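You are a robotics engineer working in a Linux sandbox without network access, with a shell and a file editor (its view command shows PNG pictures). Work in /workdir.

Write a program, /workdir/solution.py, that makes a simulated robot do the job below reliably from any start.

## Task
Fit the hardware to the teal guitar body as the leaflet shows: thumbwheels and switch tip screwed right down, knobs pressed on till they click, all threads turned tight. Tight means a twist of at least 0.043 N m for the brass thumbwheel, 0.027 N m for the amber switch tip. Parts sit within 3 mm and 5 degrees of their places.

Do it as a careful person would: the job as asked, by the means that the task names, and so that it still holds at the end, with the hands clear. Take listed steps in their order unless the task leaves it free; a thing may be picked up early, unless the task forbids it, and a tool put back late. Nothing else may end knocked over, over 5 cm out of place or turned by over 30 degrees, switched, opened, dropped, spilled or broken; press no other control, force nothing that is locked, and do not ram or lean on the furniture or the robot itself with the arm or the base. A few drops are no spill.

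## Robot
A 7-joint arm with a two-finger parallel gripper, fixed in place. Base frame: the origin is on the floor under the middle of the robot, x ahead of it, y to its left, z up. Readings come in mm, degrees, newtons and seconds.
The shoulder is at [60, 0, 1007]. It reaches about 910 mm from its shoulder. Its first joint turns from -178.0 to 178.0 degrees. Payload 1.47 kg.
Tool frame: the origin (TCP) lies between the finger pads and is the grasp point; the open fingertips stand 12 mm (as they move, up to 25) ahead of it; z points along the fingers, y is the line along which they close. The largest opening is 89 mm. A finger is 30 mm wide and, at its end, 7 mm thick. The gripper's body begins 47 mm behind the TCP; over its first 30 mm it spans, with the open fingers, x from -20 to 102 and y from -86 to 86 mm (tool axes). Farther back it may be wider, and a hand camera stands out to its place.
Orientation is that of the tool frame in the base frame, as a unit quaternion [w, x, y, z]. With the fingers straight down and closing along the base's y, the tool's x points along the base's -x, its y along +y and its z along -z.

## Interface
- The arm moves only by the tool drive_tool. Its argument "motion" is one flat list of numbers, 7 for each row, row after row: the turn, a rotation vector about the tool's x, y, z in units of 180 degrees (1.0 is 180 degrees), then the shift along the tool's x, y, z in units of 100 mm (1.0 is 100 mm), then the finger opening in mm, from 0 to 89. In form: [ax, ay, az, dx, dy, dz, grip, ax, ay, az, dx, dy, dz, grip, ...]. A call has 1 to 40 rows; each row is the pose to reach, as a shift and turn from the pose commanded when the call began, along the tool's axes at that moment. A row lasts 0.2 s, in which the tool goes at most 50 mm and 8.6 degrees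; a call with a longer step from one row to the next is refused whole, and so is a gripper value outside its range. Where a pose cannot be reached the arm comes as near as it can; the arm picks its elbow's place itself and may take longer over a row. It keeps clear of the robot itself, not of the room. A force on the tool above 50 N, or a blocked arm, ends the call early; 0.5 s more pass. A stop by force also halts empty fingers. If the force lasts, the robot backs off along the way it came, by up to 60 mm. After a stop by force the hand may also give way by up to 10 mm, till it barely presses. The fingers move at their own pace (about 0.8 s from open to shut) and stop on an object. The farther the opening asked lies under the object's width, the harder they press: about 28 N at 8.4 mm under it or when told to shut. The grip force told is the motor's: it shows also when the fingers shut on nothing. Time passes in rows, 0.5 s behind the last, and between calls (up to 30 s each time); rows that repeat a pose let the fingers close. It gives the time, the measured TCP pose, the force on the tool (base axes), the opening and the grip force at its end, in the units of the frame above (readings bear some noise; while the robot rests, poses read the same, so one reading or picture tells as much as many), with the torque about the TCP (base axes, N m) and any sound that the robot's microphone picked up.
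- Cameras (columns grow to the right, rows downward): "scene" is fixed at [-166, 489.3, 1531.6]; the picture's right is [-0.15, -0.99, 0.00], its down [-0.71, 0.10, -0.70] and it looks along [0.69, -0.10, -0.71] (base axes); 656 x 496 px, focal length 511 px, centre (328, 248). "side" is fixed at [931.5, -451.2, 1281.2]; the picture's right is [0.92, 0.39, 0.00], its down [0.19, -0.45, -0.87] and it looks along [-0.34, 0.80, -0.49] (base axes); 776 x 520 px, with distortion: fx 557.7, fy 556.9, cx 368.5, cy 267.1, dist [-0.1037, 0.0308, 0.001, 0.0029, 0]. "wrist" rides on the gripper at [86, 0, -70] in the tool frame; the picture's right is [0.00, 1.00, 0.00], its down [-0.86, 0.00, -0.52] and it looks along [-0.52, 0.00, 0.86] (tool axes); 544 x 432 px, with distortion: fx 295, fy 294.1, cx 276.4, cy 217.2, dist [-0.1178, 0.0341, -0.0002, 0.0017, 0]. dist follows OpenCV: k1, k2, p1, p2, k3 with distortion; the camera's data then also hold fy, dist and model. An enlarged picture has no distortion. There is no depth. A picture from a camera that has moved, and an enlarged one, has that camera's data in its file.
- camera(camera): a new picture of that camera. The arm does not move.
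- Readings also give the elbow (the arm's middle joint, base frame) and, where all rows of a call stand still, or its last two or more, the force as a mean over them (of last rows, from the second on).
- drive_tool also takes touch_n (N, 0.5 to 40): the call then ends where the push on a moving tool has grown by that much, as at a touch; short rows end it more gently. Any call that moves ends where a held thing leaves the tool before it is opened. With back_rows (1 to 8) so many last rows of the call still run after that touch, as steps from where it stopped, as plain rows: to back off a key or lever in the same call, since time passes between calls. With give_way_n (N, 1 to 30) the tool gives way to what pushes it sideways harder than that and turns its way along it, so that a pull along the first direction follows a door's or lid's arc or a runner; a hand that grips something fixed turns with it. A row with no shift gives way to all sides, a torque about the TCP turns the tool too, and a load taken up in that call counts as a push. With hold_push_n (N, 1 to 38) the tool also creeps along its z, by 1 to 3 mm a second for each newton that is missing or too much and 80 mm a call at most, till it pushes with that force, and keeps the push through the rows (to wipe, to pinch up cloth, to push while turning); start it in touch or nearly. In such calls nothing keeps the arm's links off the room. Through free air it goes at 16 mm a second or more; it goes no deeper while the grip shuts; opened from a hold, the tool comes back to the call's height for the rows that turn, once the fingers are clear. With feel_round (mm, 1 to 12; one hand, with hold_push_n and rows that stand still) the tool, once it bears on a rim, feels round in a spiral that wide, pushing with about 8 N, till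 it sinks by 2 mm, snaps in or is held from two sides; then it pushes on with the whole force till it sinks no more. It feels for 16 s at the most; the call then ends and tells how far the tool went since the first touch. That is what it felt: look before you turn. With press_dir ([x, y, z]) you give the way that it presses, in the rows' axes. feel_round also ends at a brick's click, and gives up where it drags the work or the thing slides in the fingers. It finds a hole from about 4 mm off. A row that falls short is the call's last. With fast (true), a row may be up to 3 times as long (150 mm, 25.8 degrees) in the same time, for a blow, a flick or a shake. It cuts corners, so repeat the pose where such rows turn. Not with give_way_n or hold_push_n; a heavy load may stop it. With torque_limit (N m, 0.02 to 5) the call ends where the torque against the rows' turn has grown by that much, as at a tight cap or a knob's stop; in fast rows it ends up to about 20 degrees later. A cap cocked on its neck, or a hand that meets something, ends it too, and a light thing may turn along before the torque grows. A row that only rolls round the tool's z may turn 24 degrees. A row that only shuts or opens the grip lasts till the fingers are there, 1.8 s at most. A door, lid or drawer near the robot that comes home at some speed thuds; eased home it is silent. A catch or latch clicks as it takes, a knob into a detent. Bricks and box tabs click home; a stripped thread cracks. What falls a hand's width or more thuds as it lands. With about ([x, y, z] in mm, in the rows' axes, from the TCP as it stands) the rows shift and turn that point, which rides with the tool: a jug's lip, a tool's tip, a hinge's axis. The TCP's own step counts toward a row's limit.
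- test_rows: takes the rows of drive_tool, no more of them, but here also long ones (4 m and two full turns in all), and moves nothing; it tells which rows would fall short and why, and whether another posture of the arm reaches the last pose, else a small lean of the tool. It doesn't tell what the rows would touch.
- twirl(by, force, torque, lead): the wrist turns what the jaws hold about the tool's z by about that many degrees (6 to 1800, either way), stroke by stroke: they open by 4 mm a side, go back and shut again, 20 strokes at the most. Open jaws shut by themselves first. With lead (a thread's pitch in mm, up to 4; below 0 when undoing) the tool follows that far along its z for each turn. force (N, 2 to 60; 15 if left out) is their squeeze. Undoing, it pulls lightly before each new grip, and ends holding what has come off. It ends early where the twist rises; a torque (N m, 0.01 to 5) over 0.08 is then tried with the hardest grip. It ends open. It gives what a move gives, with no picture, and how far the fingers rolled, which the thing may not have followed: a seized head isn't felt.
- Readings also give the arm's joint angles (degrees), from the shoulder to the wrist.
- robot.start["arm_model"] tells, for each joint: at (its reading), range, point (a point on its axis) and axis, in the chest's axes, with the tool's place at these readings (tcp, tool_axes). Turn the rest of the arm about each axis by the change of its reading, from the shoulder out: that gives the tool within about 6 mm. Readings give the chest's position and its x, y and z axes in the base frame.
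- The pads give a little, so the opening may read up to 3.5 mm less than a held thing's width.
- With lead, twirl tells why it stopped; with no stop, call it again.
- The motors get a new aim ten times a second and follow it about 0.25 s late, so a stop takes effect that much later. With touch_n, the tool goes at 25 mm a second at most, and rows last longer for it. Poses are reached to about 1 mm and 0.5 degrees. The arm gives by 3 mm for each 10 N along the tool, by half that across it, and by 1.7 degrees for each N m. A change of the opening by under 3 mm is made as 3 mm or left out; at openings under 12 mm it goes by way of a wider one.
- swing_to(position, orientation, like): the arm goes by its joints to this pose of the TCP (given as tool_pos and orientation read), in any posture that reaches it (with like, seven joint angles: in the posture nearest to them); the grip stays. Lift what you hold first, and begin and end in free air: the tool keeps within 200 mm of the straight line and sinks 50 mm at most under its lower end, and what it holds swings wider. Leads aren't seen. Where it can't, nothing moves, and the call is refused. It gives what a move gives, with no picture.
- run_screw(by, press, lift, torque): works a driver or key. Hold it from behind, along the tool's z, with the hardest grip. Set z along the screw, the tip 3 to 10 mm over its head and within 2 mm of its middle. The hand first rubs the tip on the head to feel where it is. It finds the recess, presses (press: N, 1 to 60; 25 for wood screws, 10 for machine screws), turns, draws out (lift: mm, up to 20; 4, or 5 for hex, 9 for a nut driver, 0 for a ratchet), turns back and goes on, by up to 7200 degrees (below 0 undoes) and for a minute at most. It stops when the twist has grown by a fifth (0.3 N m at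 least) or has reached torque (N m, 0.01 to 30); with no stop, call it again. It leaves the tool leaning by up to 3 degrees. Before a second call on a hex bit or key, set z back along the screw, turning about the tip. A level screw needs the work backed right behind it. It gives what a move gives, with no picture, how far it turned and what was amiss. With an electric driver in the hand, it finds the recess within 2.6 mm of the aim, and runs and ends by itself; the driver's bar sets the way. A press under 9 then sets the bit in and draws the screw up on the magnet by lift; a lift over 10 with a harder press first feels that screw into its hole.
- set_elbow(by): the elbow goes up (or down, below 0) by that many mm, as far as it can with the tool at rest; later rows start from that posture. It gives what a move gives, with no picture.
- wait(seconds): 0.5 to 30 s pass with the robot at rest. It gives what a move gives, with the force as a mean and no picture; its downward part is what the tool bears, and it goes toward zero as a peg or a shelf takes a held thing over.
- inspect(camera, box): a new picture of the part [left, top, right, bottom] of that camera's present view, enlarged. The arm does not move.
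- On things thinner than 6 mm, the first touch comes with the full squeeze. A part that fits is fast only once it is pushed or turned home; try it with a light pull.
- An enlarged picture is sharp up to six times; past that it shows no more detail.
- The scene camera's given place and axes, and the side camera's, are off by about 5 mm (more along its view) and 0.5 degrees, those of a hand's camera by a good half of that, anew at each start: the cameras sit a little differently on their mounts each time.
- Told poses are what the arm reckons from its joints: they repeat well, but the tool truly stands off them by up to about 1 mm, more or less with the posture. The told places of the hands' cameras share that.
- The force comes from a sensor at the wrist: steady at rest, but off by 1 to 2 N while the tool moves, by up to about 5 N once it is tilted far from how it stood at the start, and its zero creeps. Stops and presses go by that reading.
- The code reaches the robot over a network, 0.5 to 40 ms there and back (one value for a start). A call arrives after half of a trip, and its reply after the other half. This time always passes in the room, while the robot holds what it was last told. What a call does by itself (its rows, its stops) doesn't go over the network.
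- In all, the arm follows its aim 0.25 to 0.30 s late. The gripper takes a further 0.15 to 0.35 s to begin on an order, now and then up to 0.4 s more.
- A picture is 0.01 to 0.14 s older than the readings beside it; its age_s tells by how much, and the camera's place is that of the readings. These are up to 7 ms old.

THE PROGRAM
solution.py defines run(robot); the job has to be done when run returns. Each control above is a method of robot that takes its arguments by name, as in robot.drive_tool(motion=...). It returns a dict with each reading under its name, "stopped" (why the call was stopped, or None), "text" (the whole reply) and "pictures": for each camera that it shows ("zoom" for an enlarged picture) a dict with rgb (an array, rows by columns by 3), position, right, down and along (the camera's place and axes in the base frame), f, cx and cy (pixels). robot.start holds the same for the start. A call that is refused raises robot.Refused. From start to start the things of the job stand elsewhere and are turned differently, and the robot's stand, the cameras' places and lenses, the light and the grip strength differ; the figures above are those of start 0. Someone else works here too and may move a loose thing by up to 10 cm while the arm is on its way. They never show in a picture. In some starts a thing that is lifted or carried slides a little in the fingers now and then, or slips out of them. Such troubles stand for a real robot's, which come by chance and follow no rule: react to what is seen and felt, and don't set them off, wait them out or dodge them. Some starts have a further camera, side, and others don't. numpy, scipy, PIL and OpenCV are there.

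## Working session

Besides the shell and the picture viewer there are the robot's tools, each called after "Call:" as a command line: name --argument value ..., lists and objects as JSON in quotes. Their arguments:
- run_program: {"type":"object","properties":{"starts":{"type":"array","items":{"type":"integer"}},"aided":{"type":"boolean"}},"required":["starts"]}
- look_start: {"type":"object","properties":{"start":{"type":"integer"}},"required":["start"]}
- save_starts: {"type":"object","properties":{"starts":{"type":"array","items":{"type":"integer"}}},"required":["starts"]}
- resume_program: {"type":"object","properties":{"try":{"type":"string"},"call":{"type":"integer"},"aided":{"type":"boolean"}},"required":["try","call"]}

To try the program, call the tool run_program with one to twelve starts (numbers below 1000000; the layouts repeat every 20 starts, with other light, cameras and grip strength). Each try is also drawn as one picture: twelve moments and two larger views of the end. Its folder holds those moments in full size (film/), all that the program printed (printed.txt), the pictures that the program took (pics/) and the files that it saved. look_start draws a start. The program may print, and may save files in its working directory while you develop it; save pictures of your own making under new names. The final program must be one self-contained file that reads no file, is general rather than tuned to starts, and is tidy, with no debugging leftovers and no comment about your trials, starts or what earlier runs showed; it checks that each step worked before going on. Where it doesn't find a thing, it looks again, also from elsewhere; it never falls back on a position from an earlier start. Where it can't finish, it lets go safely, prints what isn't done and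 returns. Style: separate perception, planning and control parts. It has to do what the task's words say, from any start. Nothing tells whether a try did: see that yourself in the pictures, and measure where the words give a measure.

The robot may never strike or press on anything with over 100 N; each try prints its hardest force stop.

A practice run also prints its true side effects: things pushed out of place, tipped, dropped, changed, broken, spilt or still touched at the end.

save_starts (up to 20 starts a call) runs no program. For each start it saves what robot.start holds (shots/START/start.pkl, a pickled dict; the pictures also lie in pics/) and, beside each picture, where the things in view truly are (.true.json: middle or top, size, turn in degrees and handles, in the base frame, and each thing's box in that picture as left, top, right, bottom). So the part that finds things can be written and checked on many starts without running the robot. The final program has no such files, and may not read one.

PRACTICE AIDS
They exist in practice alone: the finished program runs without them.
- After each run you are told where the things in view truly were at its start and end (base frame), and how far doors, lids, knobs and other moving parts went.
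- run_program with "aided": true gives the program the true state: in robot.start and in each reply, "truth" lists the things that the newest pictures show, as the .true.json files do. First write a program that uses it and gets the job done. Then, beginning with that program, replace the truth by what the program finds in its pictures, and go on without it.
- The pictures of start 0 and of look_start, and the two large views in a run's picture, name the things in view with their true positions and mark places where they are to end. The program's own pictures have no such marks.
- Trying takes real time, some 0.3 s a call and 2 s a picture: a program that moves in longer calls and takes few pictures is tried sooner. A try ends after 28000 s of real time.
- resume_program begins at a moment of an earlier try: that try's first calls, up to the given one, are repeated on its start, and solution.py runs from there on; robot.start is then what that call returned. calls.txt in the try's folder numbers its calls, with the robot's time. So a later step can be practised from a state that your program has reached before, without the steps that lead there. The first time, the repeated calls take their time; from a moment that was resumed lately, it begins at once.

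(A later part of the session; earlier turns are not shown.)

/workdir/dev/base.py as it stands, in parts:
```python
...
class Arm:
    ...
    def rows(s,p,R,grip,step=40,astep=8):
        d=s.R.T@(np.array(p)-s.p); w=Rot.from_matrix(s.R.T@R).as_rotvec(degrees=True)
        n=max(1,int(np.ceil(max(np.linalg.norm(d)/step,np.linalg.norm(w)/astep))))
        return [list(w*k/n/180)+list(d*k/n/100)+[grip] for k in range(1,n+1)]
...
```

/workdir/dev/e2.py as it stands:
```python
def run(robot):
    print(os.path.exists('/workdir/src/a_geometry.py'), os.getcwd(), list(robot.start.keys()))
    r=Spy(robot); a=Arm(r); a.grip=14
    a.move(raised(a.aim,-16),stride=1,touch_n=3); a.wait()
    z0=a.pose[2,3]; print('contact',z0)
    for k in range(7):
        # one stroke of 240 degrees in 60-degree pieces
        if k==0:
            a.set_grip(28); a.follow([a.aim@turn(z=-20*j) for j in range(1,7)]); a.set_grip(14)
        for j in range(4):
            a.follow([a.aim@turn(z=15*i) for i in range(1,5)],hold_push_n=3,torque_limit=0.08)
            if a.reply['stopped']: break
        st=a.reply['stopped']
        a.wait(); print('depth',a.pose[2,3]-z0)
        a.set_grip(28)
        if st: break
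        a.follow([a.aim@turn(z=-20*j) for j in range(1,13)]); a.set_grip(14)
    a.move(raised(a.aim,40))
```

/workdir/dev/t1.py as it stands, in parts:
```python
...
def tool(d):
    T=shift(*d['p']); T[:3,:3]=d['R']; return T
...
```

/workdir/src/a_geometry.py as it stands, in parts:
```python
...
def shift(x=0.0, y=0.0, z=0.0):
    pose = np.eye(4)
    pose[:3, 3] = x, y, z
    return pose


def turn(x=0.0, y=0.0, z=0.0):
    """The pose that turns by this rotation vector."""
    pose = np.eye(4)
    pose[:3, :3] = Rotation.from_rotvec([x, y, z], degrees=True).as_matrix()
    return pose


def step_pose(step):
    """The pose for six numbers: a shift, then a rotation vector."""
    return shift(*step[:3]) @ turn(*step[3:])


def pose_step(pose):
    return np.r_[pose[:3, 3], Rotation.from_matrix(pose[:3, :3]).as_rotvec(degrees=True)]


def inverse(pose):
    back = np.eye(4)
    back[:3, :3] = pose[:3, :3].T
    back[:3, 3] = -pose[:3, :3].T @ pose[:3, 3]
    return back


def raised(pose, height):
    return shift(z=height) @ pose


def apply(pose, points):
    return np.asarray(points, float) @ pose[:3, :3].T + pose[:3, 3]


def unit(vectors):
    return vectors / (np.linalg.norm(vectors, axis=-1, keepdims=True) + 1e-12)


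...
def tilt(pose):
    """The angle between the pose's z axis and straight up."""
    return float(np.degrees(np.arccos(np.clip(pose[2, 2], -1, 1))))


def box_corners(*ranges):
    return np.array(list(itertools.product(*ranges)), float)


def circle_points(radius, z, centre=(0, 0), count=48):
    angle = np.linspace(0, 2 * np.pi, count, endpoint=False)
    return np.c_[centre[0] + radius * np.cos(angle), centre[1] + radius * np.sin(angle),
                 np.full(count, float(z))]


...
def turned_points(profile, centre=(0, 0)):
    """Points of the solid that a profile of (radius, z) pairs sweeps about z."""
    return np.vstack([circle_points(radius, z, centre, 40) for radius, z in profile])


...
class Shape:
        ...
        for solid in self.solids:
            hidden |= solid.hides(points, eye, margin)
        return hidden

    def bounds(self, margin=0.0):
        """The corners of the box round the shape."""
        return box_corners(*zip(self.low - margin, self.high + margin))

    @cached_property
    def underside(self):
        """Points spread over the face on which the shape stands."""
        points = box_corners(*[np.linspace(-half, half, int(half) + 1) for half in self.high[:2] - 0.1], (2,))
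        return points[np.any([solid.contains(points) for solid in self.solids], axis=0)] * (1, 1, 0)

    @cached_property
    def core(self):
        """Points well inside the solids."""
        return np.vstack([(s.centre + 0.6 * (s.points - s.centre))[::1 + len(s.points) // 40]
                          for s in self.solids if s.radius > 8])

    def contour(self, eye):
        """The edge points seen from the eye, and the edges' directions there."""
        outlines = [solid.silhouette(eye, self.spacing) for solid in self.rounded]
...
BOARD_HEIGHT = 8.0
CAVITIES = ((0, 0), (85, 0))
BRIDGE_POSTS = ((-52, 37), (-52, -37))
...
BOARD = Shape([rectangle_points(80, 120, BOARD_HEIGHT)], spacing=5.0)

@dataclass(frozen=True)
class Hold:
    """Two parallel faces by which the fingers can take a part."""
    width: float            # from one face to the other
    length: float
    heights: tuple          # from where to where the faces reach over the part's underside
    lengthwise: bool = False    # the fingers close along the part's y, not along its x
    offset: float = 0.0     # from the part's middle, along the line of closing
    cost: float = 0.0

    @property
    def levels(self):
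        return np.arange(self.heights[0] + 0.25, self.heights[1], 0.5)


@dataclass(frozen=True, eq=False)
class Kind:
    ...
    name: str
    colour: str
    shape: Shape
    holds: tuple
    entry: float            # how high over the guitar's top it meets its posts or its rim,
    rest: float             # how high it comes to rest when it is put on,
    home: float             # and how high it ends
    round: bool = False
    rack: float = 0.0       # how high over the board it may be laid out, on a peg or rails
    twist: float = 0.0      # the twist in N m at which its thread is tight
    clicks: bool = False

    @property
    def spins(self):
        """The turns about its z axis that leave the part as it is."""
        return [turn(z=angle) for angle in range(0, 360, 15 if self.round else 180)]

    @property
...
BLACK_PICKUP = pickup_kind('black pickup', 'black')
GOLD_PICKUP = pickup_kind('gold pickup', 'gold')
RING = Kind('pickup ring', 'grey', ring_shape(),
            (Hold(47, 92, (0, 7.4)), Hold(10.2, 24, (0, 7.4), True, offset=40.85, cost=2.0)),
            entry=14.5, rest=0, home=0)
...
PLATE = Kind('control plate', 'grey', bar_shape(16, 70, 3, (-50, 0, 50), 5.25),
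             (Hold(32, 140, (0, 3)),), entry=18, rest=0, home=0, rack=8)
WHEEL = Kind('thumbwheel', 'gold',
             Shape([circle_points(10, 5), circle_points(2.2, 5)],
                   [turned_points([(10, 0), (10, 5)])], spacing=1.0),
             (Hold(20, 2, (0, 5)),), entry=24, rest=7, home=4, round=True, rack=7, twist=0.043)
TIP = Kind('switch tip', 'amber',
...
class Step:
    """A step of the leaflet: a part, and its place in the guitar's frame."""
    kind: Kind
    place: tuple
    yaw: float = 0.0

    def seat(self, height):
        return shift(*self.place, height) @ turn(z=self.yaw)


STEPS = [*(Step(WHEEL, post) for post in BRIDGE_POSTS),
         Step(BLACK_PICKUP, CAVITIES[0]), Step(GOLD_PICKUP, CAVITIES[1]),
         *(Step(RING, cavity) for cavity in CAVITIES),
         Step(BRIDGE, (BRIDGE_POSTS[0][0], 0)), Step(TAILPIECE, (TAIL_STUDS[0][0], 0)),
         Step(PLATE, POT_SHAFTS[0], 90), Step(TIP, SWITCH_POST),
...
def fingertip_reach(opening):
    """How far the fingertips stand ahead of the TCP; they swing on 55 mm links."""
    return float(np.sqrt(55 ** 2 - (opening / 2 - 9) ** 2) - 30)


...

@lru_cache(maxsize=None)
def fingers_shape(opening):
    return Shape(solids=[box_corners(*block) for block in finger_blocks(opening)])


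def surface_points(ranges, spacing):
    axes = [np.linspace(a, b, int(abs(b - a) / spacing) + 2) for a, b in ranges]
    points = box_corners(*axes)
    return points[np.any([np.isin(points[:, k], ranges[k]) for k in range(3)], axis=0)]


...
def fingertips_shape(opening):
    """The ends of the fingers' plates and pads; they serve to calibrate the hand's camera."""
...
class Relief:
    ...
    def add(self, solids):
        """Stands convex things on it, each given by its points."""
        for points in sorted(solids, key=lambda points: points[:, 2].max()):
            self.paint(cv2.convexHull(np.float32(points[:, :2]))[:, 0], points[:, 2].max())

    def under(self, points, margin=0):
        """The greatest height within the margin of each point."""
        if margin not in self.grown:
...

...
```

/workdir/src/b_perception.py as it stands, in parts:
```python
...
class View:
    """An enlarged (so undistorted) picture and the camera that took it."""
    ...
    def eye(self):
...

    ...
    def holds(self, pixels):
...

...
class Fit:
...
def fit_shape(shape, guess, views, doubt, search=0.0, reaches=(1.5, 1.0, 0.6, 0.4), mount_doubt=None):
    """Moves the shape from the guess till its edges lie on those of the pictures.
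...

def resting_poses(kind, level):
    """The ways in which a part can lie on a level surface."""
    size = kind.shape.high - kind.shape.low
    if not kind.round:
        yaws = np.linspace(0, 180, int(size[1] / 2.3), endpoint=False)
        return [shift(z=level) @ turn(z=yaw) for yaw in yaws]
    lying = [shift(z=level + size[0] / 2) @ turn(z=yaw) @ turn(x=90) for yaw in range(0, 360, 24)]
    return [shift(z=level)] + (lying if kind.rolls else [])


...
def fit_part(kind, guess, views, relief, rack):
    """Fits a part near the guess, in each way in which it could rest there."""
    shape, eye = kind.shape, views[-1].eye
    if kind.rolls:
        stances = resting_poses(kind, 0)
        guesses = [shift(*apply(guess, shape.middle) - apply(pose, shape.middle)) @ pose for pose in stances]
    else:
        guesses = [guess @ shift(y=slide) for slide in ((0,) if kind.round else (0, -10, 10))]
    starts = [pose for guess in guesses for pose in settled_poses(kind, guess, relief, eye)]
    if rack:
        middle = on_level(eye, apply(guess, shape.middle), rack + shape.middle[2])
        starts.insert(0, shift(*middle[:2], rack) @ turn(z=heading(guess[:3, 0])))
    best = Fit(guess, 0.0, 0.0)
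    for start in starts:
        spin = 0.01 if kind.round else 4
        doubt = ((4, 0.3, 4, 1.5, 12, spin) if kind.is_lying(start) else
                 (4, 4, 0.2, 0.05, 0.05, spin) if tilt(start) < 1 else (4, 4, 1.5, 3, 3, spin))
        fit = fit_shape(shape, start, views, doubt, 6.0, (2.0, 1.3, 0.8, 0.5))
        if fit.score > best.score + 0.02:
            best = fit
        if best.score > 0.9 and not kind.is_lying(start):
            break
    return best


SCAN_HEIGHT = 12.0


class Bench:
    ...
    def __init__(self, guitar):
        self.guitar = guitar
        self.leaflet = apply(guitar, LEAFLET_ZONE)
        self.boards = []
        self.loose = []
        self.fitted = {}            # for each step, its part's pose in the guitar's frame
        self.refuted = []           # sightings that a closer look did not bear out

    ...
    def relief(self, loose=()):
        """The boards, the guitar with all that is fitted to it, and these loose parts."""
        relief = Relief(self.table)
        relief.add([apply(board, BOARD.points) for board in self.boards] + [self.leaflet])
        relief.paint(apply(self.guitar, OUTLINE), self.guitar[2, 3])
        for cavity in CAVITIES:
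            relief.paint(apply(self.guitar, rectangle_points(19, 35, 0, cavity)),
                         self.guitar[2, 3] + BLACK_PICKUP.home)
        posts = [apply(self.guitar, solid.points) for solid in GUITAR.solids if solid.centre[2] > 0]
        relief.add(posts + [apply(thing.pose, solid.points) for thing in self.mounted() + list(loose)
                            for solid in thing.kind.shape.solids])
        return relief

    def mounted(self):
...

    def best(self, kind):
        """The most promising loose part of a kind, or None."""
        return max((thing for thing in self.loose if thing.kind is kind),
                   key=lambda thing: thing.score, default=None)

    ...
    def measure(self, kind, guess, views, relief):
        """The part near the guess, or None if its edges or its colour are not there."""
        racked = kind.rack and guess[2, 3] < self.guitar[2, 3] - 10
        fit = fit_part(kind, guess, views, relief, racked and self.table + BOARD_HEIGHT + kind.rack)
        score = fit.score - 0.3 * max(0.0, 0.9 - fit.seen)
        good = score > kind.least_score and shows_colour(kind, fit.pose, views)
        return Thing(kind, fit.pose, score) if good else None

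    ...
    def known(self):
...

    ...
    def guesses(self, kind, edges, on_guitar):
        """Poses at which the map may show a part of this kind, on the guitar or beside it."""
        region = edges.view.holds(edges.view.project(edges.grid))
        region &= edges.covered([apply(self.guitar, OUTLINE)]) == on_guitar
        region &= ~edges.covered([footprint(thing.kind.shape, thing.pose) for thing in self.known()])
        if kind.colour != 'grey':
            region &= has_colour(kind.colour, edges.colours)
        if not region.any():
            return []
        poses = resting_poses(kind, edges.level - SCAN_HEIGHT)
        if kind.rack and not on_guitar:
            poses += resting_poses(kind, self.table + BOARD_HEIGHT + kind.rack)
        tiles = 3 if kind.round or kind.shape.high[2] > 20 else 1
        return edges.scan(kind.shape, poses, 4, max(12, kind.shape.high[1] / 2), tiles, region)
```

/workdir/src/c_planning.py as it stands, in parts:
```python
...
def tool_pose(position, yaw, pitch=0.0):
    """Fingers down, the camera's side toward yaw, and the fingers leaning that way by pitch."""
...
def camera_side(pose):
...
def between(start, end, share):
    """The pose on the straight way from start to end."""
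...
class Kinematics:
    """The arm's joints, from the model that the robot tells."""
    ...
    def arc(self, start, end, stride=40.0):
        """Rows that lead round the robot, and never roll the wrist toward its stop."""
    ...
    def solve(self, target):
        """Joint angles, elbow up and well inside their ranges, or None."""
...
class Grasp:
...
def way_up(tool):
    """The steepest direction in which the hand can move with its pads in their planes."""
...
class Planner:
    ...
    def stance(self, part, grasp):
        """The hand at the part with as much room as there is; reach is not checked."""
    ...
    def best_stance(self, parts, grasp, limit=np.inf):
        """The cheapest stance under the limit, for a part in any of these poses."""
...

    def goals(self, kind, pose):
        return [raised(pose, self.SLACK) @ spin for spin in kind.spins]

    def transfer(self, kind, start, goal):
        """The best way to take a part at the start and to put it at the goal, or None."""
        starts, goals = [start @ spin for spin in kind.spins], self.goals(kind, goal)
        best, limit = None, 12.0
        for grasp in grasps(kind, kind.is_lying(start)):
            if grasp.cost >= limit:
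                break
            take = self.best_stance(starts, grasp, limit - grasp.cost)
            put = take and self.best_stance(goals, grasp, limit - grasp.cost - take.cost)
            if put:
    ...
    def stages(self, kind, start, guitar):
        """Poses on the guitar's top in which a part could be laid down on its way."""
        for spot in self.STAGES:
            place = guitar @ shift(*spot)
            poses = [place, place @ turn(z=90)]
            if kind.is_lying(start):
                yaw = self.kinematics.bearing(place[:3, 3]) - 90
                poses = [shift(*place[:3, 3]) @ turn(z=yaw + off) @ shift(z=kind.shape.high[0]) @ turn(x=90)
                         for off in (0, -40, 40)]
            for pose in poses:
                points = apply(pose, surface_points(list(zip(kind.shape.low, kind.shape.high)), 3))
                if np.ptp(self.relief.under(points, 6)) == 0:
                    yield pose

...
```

```bash
cd /workdir && python3 - <<'E'
p='src/a_geometry.py'; s=open(p).read()
s=s.replace('''    rack: float = 0.0       # how high over the board it may be laid out, on a peg or rails
''','''    rack: tuple = ()        # the peg or the rails on which it may be laid out
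''')
s=s.replace('''    @property
    def rolls(self):''','''    @property
    def rack_height(self):
        return -self.rack[0][:, 2].min()

    @property
    def rolls(self):''')
s=s.replace('''entry=18, rest=0, home=0, rack=8)''','''entry=18, rest=0, home=0,
             rack=tuple(box_corners((-23, 23), (y - 4, y + 4), (-8, 0)) for y in (-27, 27)))''')
s=s.replace('''home=4, round=True, rack=7, twist=0.043)''','''home=4, round=True, twist=0.043,
             rack=(turned_points([(4, -7), (2, 5)]),))''')
s=s.replace('''    yaw: float = 0.0

    def seat(self, height):''','''    yaw: float = 0.0
    around: 'Step' = None   # the part that this one goes round

    def seat(self, height):''')
s=s.replace('''STEPS = [*(Step(WHEEL, post) for post in BRIDGE_POSTS),
         Step(BLACK_PICKUP, CAVITIES[0]), Step(GOLD_PICKUP, CAVITIES[1]),
         *(Step(RING, cavity) for cavity in CAVITIES),
''','''PICKUP_STEPS = Step(BLACK_PICKUP, CAVITIES[0]), Step(GOLD_PICKUP, CAVITIES[1])
STEPS = [*(Step(WHEEL, post) for post in BRIDGE_POSTS), *PICKUP_STEPS,
         *(Step(RING, step.place, around=step) for step in PICKUP_STEPS),
''')
s=s.replace('''def unit(vectors):''','''def turn_between(start, end):
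    """The angle by which one pose is turned against the other."""
    return float(np.linalg.norm(pose_step(inverse(start) @ end)[3:]))


def unit(vectors):''')
open(p,'w').write(s)

p='src/b_perception.py'; s=open(p).read()
s=s.replace('''        self.boards = []
        self.loose = []
''','''        self.boards = []
        self.obstacles = []         # racks, and what the fingers have run into
        self.loose = []
''')
s=s.replace('''        relief.add([apply(board, BOARD.points) for board in self.boards] + [self.leaflet])
''','''        relief.add([apply(board, BOARD.points) for board in self.boards] + [self.leaflet])
''')
s=s.replace('''        relief.add(posts + [apply(thing.pose, solid.points) for thing in self.mounted() + list(loose)
                            for solid in thing.kind.shape.solids])
''','''        parts = [apply(thing.pose, solid.points) for thing in self.mounted() + list(loose)
                 for solid in thing.kind.shape.solids]
        relief.add(posts + parts + self.obstacles)
''')
s=s.replace('''racked and self.table + BOARD_HEIGHT + kind.rack)''','''racked and self.rack_level(kind))''')
s=s.replace('''resting_poses(kind, self.table + BOARD_HEIGHT + kind.rack)''','''resting_poses(kind, self.rack_level(kind))''')
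s=s.replace('''    def best(self, kind):''','''    def rack_level(self, kind):
        return self.table + BOARD_HEIGHT + kind.rack_height

    def rack_of(self, thing):
        """The solids of the rack on which the part lies, if it does."""
        kind = thing.kind
        racked = kind.rack and tilt(thing.pose) < 1 and abs(thing.pose[2, 3] - self.rack_level(kind)) < 1
        return [apply(thing.pose, points) for points in kind.rack] if racked else []

    def best(self, kind):''')
s=s.replace('''    best = Fit(guess, 0.0, 0.0)
    for start in starts:''','''    best = Fit(guess, 0.0, 0.0)
    for start in starts:''')
s=s.replace('''SCAN_HEIGHT = 12.0
''','''def fit_held(held, tool, view):
    """Where a part is in the hand. It is taken to have slid only if the picture clearly says so."""
    shape, guess = held.kind.shape, tool @ held.pose
    closing = abs(held.pose[1, :3])
    firm = fit_shape(shape, guess, [view], (*1.5 - 1.1 * held.gauged, *0.3 + 1.2 * closing), search=2)
    pads = shift(z=fingertip_reach(held.width) - 5)
    swings = (0,) if firm.score > 0.7 else (0, -12, 12, -25, 25)
    slid = max((fit_shape(shape, tool @ pads @ turn(y=swing) @ inverse(pads) @ held.pose, [view],
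                          (*5 - 4 * closing, *0.5 + 10 * closing), 8, (3, 2, 1.5, 1, 0.6, 0.4))
                for swing in swings), key=lambda fit: fit.score)
    log('held', pose_step(inverse(guess) @ firm.pose), firm.score, pose_step(inverse(guess) @ slid.pose), slid.score) #dev
    return slid if slid.score > firm.score + 0.06 else firm


SCAN_HEIGHT = 12.0
''')
s=s.replace('''def resting_poses(kind, level):''','''@dataclass
class Held:
    """A part in the hand."""
    kind: Kind
    pose: np.ndarray        # in the tool frame
    width: float
    gauged: np.ndarray      # the part's axis that was upright when it was taken, so is known best

    @property
    def points(self):
        return apply(self.pose, self.kind.shape.shell)


def resting_poses(kind, level):''')
open(p,'w').write(s)

p='src/a_geometry.py'; s=open(p).read()
s=s.replace('''    @cached_property
    def underside(self):''','''    @cached_property
    def shell(self):
        """Points all over the box round the shape."""
        return surface_points(list(zip(self.low, self.high)), 3)

    @cached_property
    def underside(self):''')
a=s.index('def surface_points'); b=s.index('@lru_cache(maxsize=None)\ndef hand_points')
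fn=s[a:b]; s=s[:a]+s[b:]
s=s.replace('def circle_points',fn+'def circle_points')
open(p,'w').write(s)

p='src/c_planning.py'; s=open(p).read()
s=s.replace('''                points = apply(pose, surface_points(list(zip(kind.shape.low, kind.shape.high)), 3))
                if np.ptp(self.relief.under(points, 6)) == 0:''','''                if np.ptp(self.relief.under(apply(pose, kind.shape.shell), 6)) == 0:''')
s=s.replace('''    def goals(self, kind, pose):
        return [raised(pose, self.SLACK) @ spin for spin in kind.spins]
''','''    def goals(self, kind, pose):
        return [raised(pose, self.SLACK) @ spin for spin in kind.spins]

    def putting(self, held, goal, near=None):
        """The stance for a part as it sits in the hand, turned as it is at near if that can be."""
        grasp = Grasp(inverse(held.pose), held.width)
        goals = self.goals(held.kind, goal)
        choices = [goals] if near is None else [[min(goals, key=lambda pose: turn_between(pose, near))], goals]
        stances = (self.best_stance([raised(pose, extra) for pose in poses], grasp)
                   for poses in choices for extra in (0, 1.5, 3))
        return next(filter(None, stances), None)
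''')
open(p,'w').write(s)
E
cat > src/d_control.py <<'E'


# =============================================================================
# Control
# =============================================================================

class Setback(Exception):
    """Something went wrong that another attempt may mend."""


def reading_pose(reply):
    w, x, y, z = reply['orientation']
    pose = shift(*reply['tool_pos'])
    pose[:3, :3] = Rotation.from_quat([x, y, z, w]).as_matrix()
    return pose


def straight_rows(start, end, stride=40.0):
    length = np.linalg.norm((end - start)[:3, 3])
    count = int(max(length / stride, turn_between(start, end) / 8)) + 1
    return [between(start, end, (k + 1) / count) for k in range(count)]


class Arm:
    """Moves the tool by poses in the base frame and keeps the latest readings."""
    SIDEWAYS_GIVE = 0.15    # mm for each newton

    def __init__(self, robot):
        self.robot = robot
        self.kinematics = Kinematics(robot.start)
        self.held = None
        self.clicks = 0
        self.read(robot.start)
        self.zero = self.wrench
        self.aim = self.pose
        self.grip = min(89.0, self.opening)

    def read(self, reply):
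        self.pose = reading_pose(reply)
        self.joints = np.array(reply['joint angles'])
        self.wrench = np.r_[reply.get('mean force', reply['force']), reply['ft_torque']]
        self.opening = reply['gripper_width']
        self.squeeze = reply['finger_force']
        self.clicks += any(sound in str(reply.get('heard')) for sound in ('snap', 'click'))
        return reply

    @property
    def load(self):
        """The force and the torque on the tool since it was last tared."""
        return self.wrench - self.zero

    def wait(self):
        self.read(self.robot.wait(seconds=0.5))

    def tare(self):
        self.wait()
        self.zero = self.wrench

    def follow(self, poses, **options):
        """Sends the poses as rows. Returns whether the tool went the whole way."""
        for first in range(0, len(poses), 40):
            steps = [pose_step(inverse(self.aim) @ pose) for pose in poses[first:first + 40]]
            motion = [float(n) for s in steps for n in (*s[3:] / 180, *s[:3] / 100, self.grip)]
            reply = self.read(self.robot.drive_tool(motion=motion, **options))
            self.aim = self.aim @ step_pose(steps[-1])
            short = 'out of reach' in reply['text']
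            miss = np.linalg.norm((self.aim - self.pose)[:3, 3]) - 0.35 * np.linalg.norm(self.wrench[:3])
            strayed = not short and (miss > 3 or turn_between(self.aim, self.pose) > 2.5)
            if reply['stopped'] or strayed or 'hold_push_n' in options:
                self.aim = self.pose
            if self.held and (self.squeeze < 3 or 'left the tool' in reply['text']):
                self.held = None
                raise Setback('the part slipped out of the fingers')
            if reply['stopped'] or short:
                return False
        return True

    def move(self, target, stride=40.0, rest=0, **options):
        """Goes straight to the target, by at most stride in a row."""
        return self.follow(straight_rows(self.aim, target, stride) + [target] * rest, **options)

    def travel(self, target, height):
        """Goes up to the height if it is lower, round the robot, and down to the target."""
        start, end = (raised(pose, max(0, height - pose[2, 3])) for pose in (self.aim, target))
        if not self.follow(straight_rows(self.aim, start, 25) + self.kinematics.arc(start, end)
                           + straight_rows(end, target, 25) + [target]):
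            raise Setback('the arm did not get where it was sent')

    def swing(self, target):
        """Goes to the target by the joints, and arrives with the elbow up."""
        x, y, z, w = Rotation.from_matrix(target[:3, :3]).as_quat().tolist()
        self.read(self.robot.swing_to(position=target[:3, 3].tolist(), orientation=[w, x, y, z],
                                      like=self.kinematics.solve(target).tolist()))
        self.aim = self.pose

    def set_grip(self, opening):
        self.grip = float(np.clip(opening, 0, 89))
        self.follow([self.aim] * 3)

    def settle(self, target, tries=4):
        """Corrects the aim till the measured pose is at the target."""
        for _ in range(tries):
            miss = (target - self.pose)[:3, 3]
            if np.hypot(*miss[:2]) < 0.35 and abs(miss[2]) < 1.0:
                break
            self.move(between(self.aim, target @ inverse(self.pose) @ self.aim, 0.7), rest=1)

    def eased(self):
        """The aim, shifted so that the sideways load wanes."""
        return shift(*np.clip(self.SIDEWAYS_GIVE * self.load[:2], -1, 1)) @ self.aim


class Hand:
    """What the fingers do: take, put on, let go, screw and press."""
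    SQUEEZE = 6.0       # how far under a part's width the fingers are sent
    STAND_OFF = 50.0

    def __init__(self, arm):
        self.arm = arm

    def stand_off(self, tool):
        return shift(*way_up(tool) * self.STAND_OFF) @ tool

    def reach(self, tool):
        """Goes down round a part. Returns whether nothing stopped the fingers well before."""
        arm = self.arm
        if not arm.move(tool, stride=4, rest=1, touch_n=4):
            if np.linalg.norm((arm.pose - tool)[:3, 3]) > 2.5:
                return False
            arm.move(raised(arm.aim, 0.7), rest=1)
        return True

    def close(self, width, extra=0.0):
        arm = self.arm
        arm.set_grip(width - self.SQUEEZE - extra)
        arm.wait()
        if arm.squeeze < 8 or abs(arm.opening - width) > 4.5:
            raise Setback('the fingers did not close on the part as they should')

    def take(self, kind, stance, width):
        arm = self.arm
        self.close(width)
        arm.held = Held(kind, inverse(arm.pose) @ stance.part, width, abs(stance.part[2, :3]))
        arm.move(shift(*stance.part[:3, 2] * 0 + way_up(arm.aim) * 14) @ arm.aim, stride=5)

    def let_go(self, opening):
        arm = self.arm
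        arm.held = None
        arm.set_grip(opening)
        arm.move(self.stand_off(arm.aim), stride=15, rest=1)

    def sink(self, level):
        """Lowers the tool toward the level while it gives way; returns the height that is left."""
        arm = self.arm
        for _ in range(5):
            before = arm.pose[2, 3]
            target = raised(arm.eased(), level - 2.5 - arm.aim[2, 3])
            arm.move(target, stride=2, touch_n=5 - min(3.5, max(0, arm.load[2])))
            arm.wait()
            if arm.load[2] > 2 and before - arm.pose[2, 3] < 0.5 or arm.pose[2, 3] < level - 1.5:
                break
        return arm.pose[2, 3] - level

    def put_on(self, tool, depth, slack):
        """Lowers the held part by the depth to this pose of the tool, feeling for the way if it catches.

        Returns whether it came within the slack.
        """
        arm = self.arm
        above = raised(tool, depth + 3)
        arm.move(above, stride=10, rest=1)
        arm.settle(above)
        arm.tare()
        left = self.sink(tool[2, 3])
        log('left', left) #dev
        for _ in range(2):
            if left > slack:
                arm.follow([arm.aim] * 3, hold_push_n=8, feel_round=4, press_dir=(-arm.aim[2, :3]).tolist())
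                arm.move(raised(arm.aim, 1.5), rest=2)
                left = self.sink(tool[2, 3])
                log('left after feeling', left) #dev
        return left <= slack

    def roll(self, angle, stride, **options):
        count = int(abs(angle) / stride) + 1
        return self.arm.follow([self.arm.aim @ turn(z=angle * (k + 1) / count) for k in range(count)],
                               **options)

    def screw(self, kind, grip_point):
        """Turns a part down its thread, stroke by stroke, till it is tight."""
        arm, width = self.arm, kind.holds[0].width
        for _ in range(14):
            arm.set_grip(width + 8)
            self.roll(-115 - arm.joints[6], 20)
            start = tool_pose(grip_point, camera_side(arm.aim))
            arm.move(start, rest=1, touch_n=6)
            arm.tare()
            self.close(width)
            if not self.roll(100 - arm.joints[6], 15, hold_push_n=3, torque_limit=0.05):
                if self.tighten(kind, width):
                    return self.let_go(width + 12)
        raise Setback('the thread did not get tight')

    def tighten(self, kind, width):
        """Turns on in small steps with the hardest grip. Returns whether the twist is ample."""
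        arm = self.arm
        self.close(width, extra=3)
        while arm.joints[6] < 160:
            arm.follow([arm.aim @ turn(z=4)] * 3)
            twists = [arm.load[5]]
            while len(twists) < 2 and twists[0] > 2.5 * kind.twist:
                arm.wait()
                twists.append(arm.load[5])
            if np.mean(twists) > 2.5 * kind.twist:
                return True
        return False

    def press(self, tool):
        """Presses with the shut fingertips, which meet the part at this pose, till it clicks."""
        arm = self.arm
        clicks = arm.clicks
        arm.move(raised(tool, 4), stride=15, rest=1)
        arm.settle(raised(tool, 4))
        arm.tare()
        arm.move(raised(arm.aim, -9), stride=1, touch_n=2)
        for _ in range(20):
            if arm.clicks > clicks or arm.load[2] > 45:
                break
            arm.move(raised(arm.eased(), -1.0), rest=2)
        arm.move(self.stand_off(arm.aim), stride=10, rest=1)
        return arm.clicks > clicks


class Camera:
    """The hand's camera, with the error of its mount once that is known."""

    def __init__(self, arm):
        self.arm = arm
        self.wide = View(arm.robot.start['pictures']['wrist'])
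        self.told_mount = inverse(arm.pose) @ self.wide.told
        self.error = np.eye(4)

    @property
    def mount(self):
        return self.told_mount @ self.error

    def look(self, points=None, blockers=()):
        """A picture that is enlarged as far as it still holds the points."""
        size = self.wide.size
        low, high = np.zeros(2), size
        if points is not None:
            pixels = self.wide.pixels(apply(inverse(self.arm.pose @ self.mount), points))
            pixels = pixels.clip(0, size)
            half = size / 2 * np.clip((np.ptp(pixels, axis=0) / size).max(), 1 / 6, 1)
            middle = np.clip((pixels.min(0) + pixels.max(0)) / 2, half, size - half)
            low, high = middle - half, middle + half
        reply = self.arm.robot.inspect(camera='wrist', box=[int(n) for n in (*low, *high)])
        hand = fingers_shape(round(self.arm.opening)), self.arm.pose
        return View(reply['pictures']['zoom'], self.error, [hand, *blockers])

    def look_ahead(self):
        """A picture of the middle two thirds of the camera's field."""
        return self.look(apply(self.arm.pose @ self.mount, box_corners((-180, 180), (-150, 110), (280,))))

    def calibrate(self):
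        """Finds the error of the mount from pictures of the open fingers. Returns whether it could."""
        arm = self.arm
        views = [self.look(apply(arm.pose, box_corners((-18, 18), (side * 41, side * 58), (-15, 18))))
                 for side in (-1, 1)]
        for view in views:
            view.blockers = []
        fit = fit_shape(fingertips_shape(arm.opening), arm.pose, views, [1e-3] * 6, search=8,
                        mount_doubt=(3, 3, 3, 0.25, 0.25, 0.25))
        log('fingers', pose_step(inverse(views[0].told) @ views[0].pose), fit.score) #dev
        if fit.score > 0.3:
            self.error = inverse(views[0].told) @ views[0].pose
        return fit.score > 0.3
E
grep -h "fing\|^over\|^guitar" runs/01[56]*/log.txt | cut -c1-90 | awk '{print $1,$NF}' | sort | awk '{a[$1]=a[$1]" "substr($2,1,4)} END{for(k in a)print k,a[k]}'; grep -h -m2 "snap" runs/012*/printed.txt | cut -c1-300
```

```text
fing  0.48 0.48 0.49 0.49 0.49 0.50 0.50 0.51 0.54 0.54 0.55 0.56 0.57 0.57 0.58 0.61
over  0.73 0.74 0.74 0.76 0.76 0.76 0.76 0.76 0.77 0.77 0.77 0.77 0.77 0.79 0.81 0.82
guitar  0.69 0.79 0.81 0.81 0.82 0.82 0.82 0.83 0.83 0.83 0.83 0.83 0.85 0.85 0.85 0.86
   [12] drive 3r g0.0 t215.2 p[313.2,-32.2,828.4] F[-5.4,-0.2,16.0] T[0.05,0.13,0.02] w0.0/21.7 q[-10,-30,4,170,3,40,-11] ['heard: snap'] 
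```

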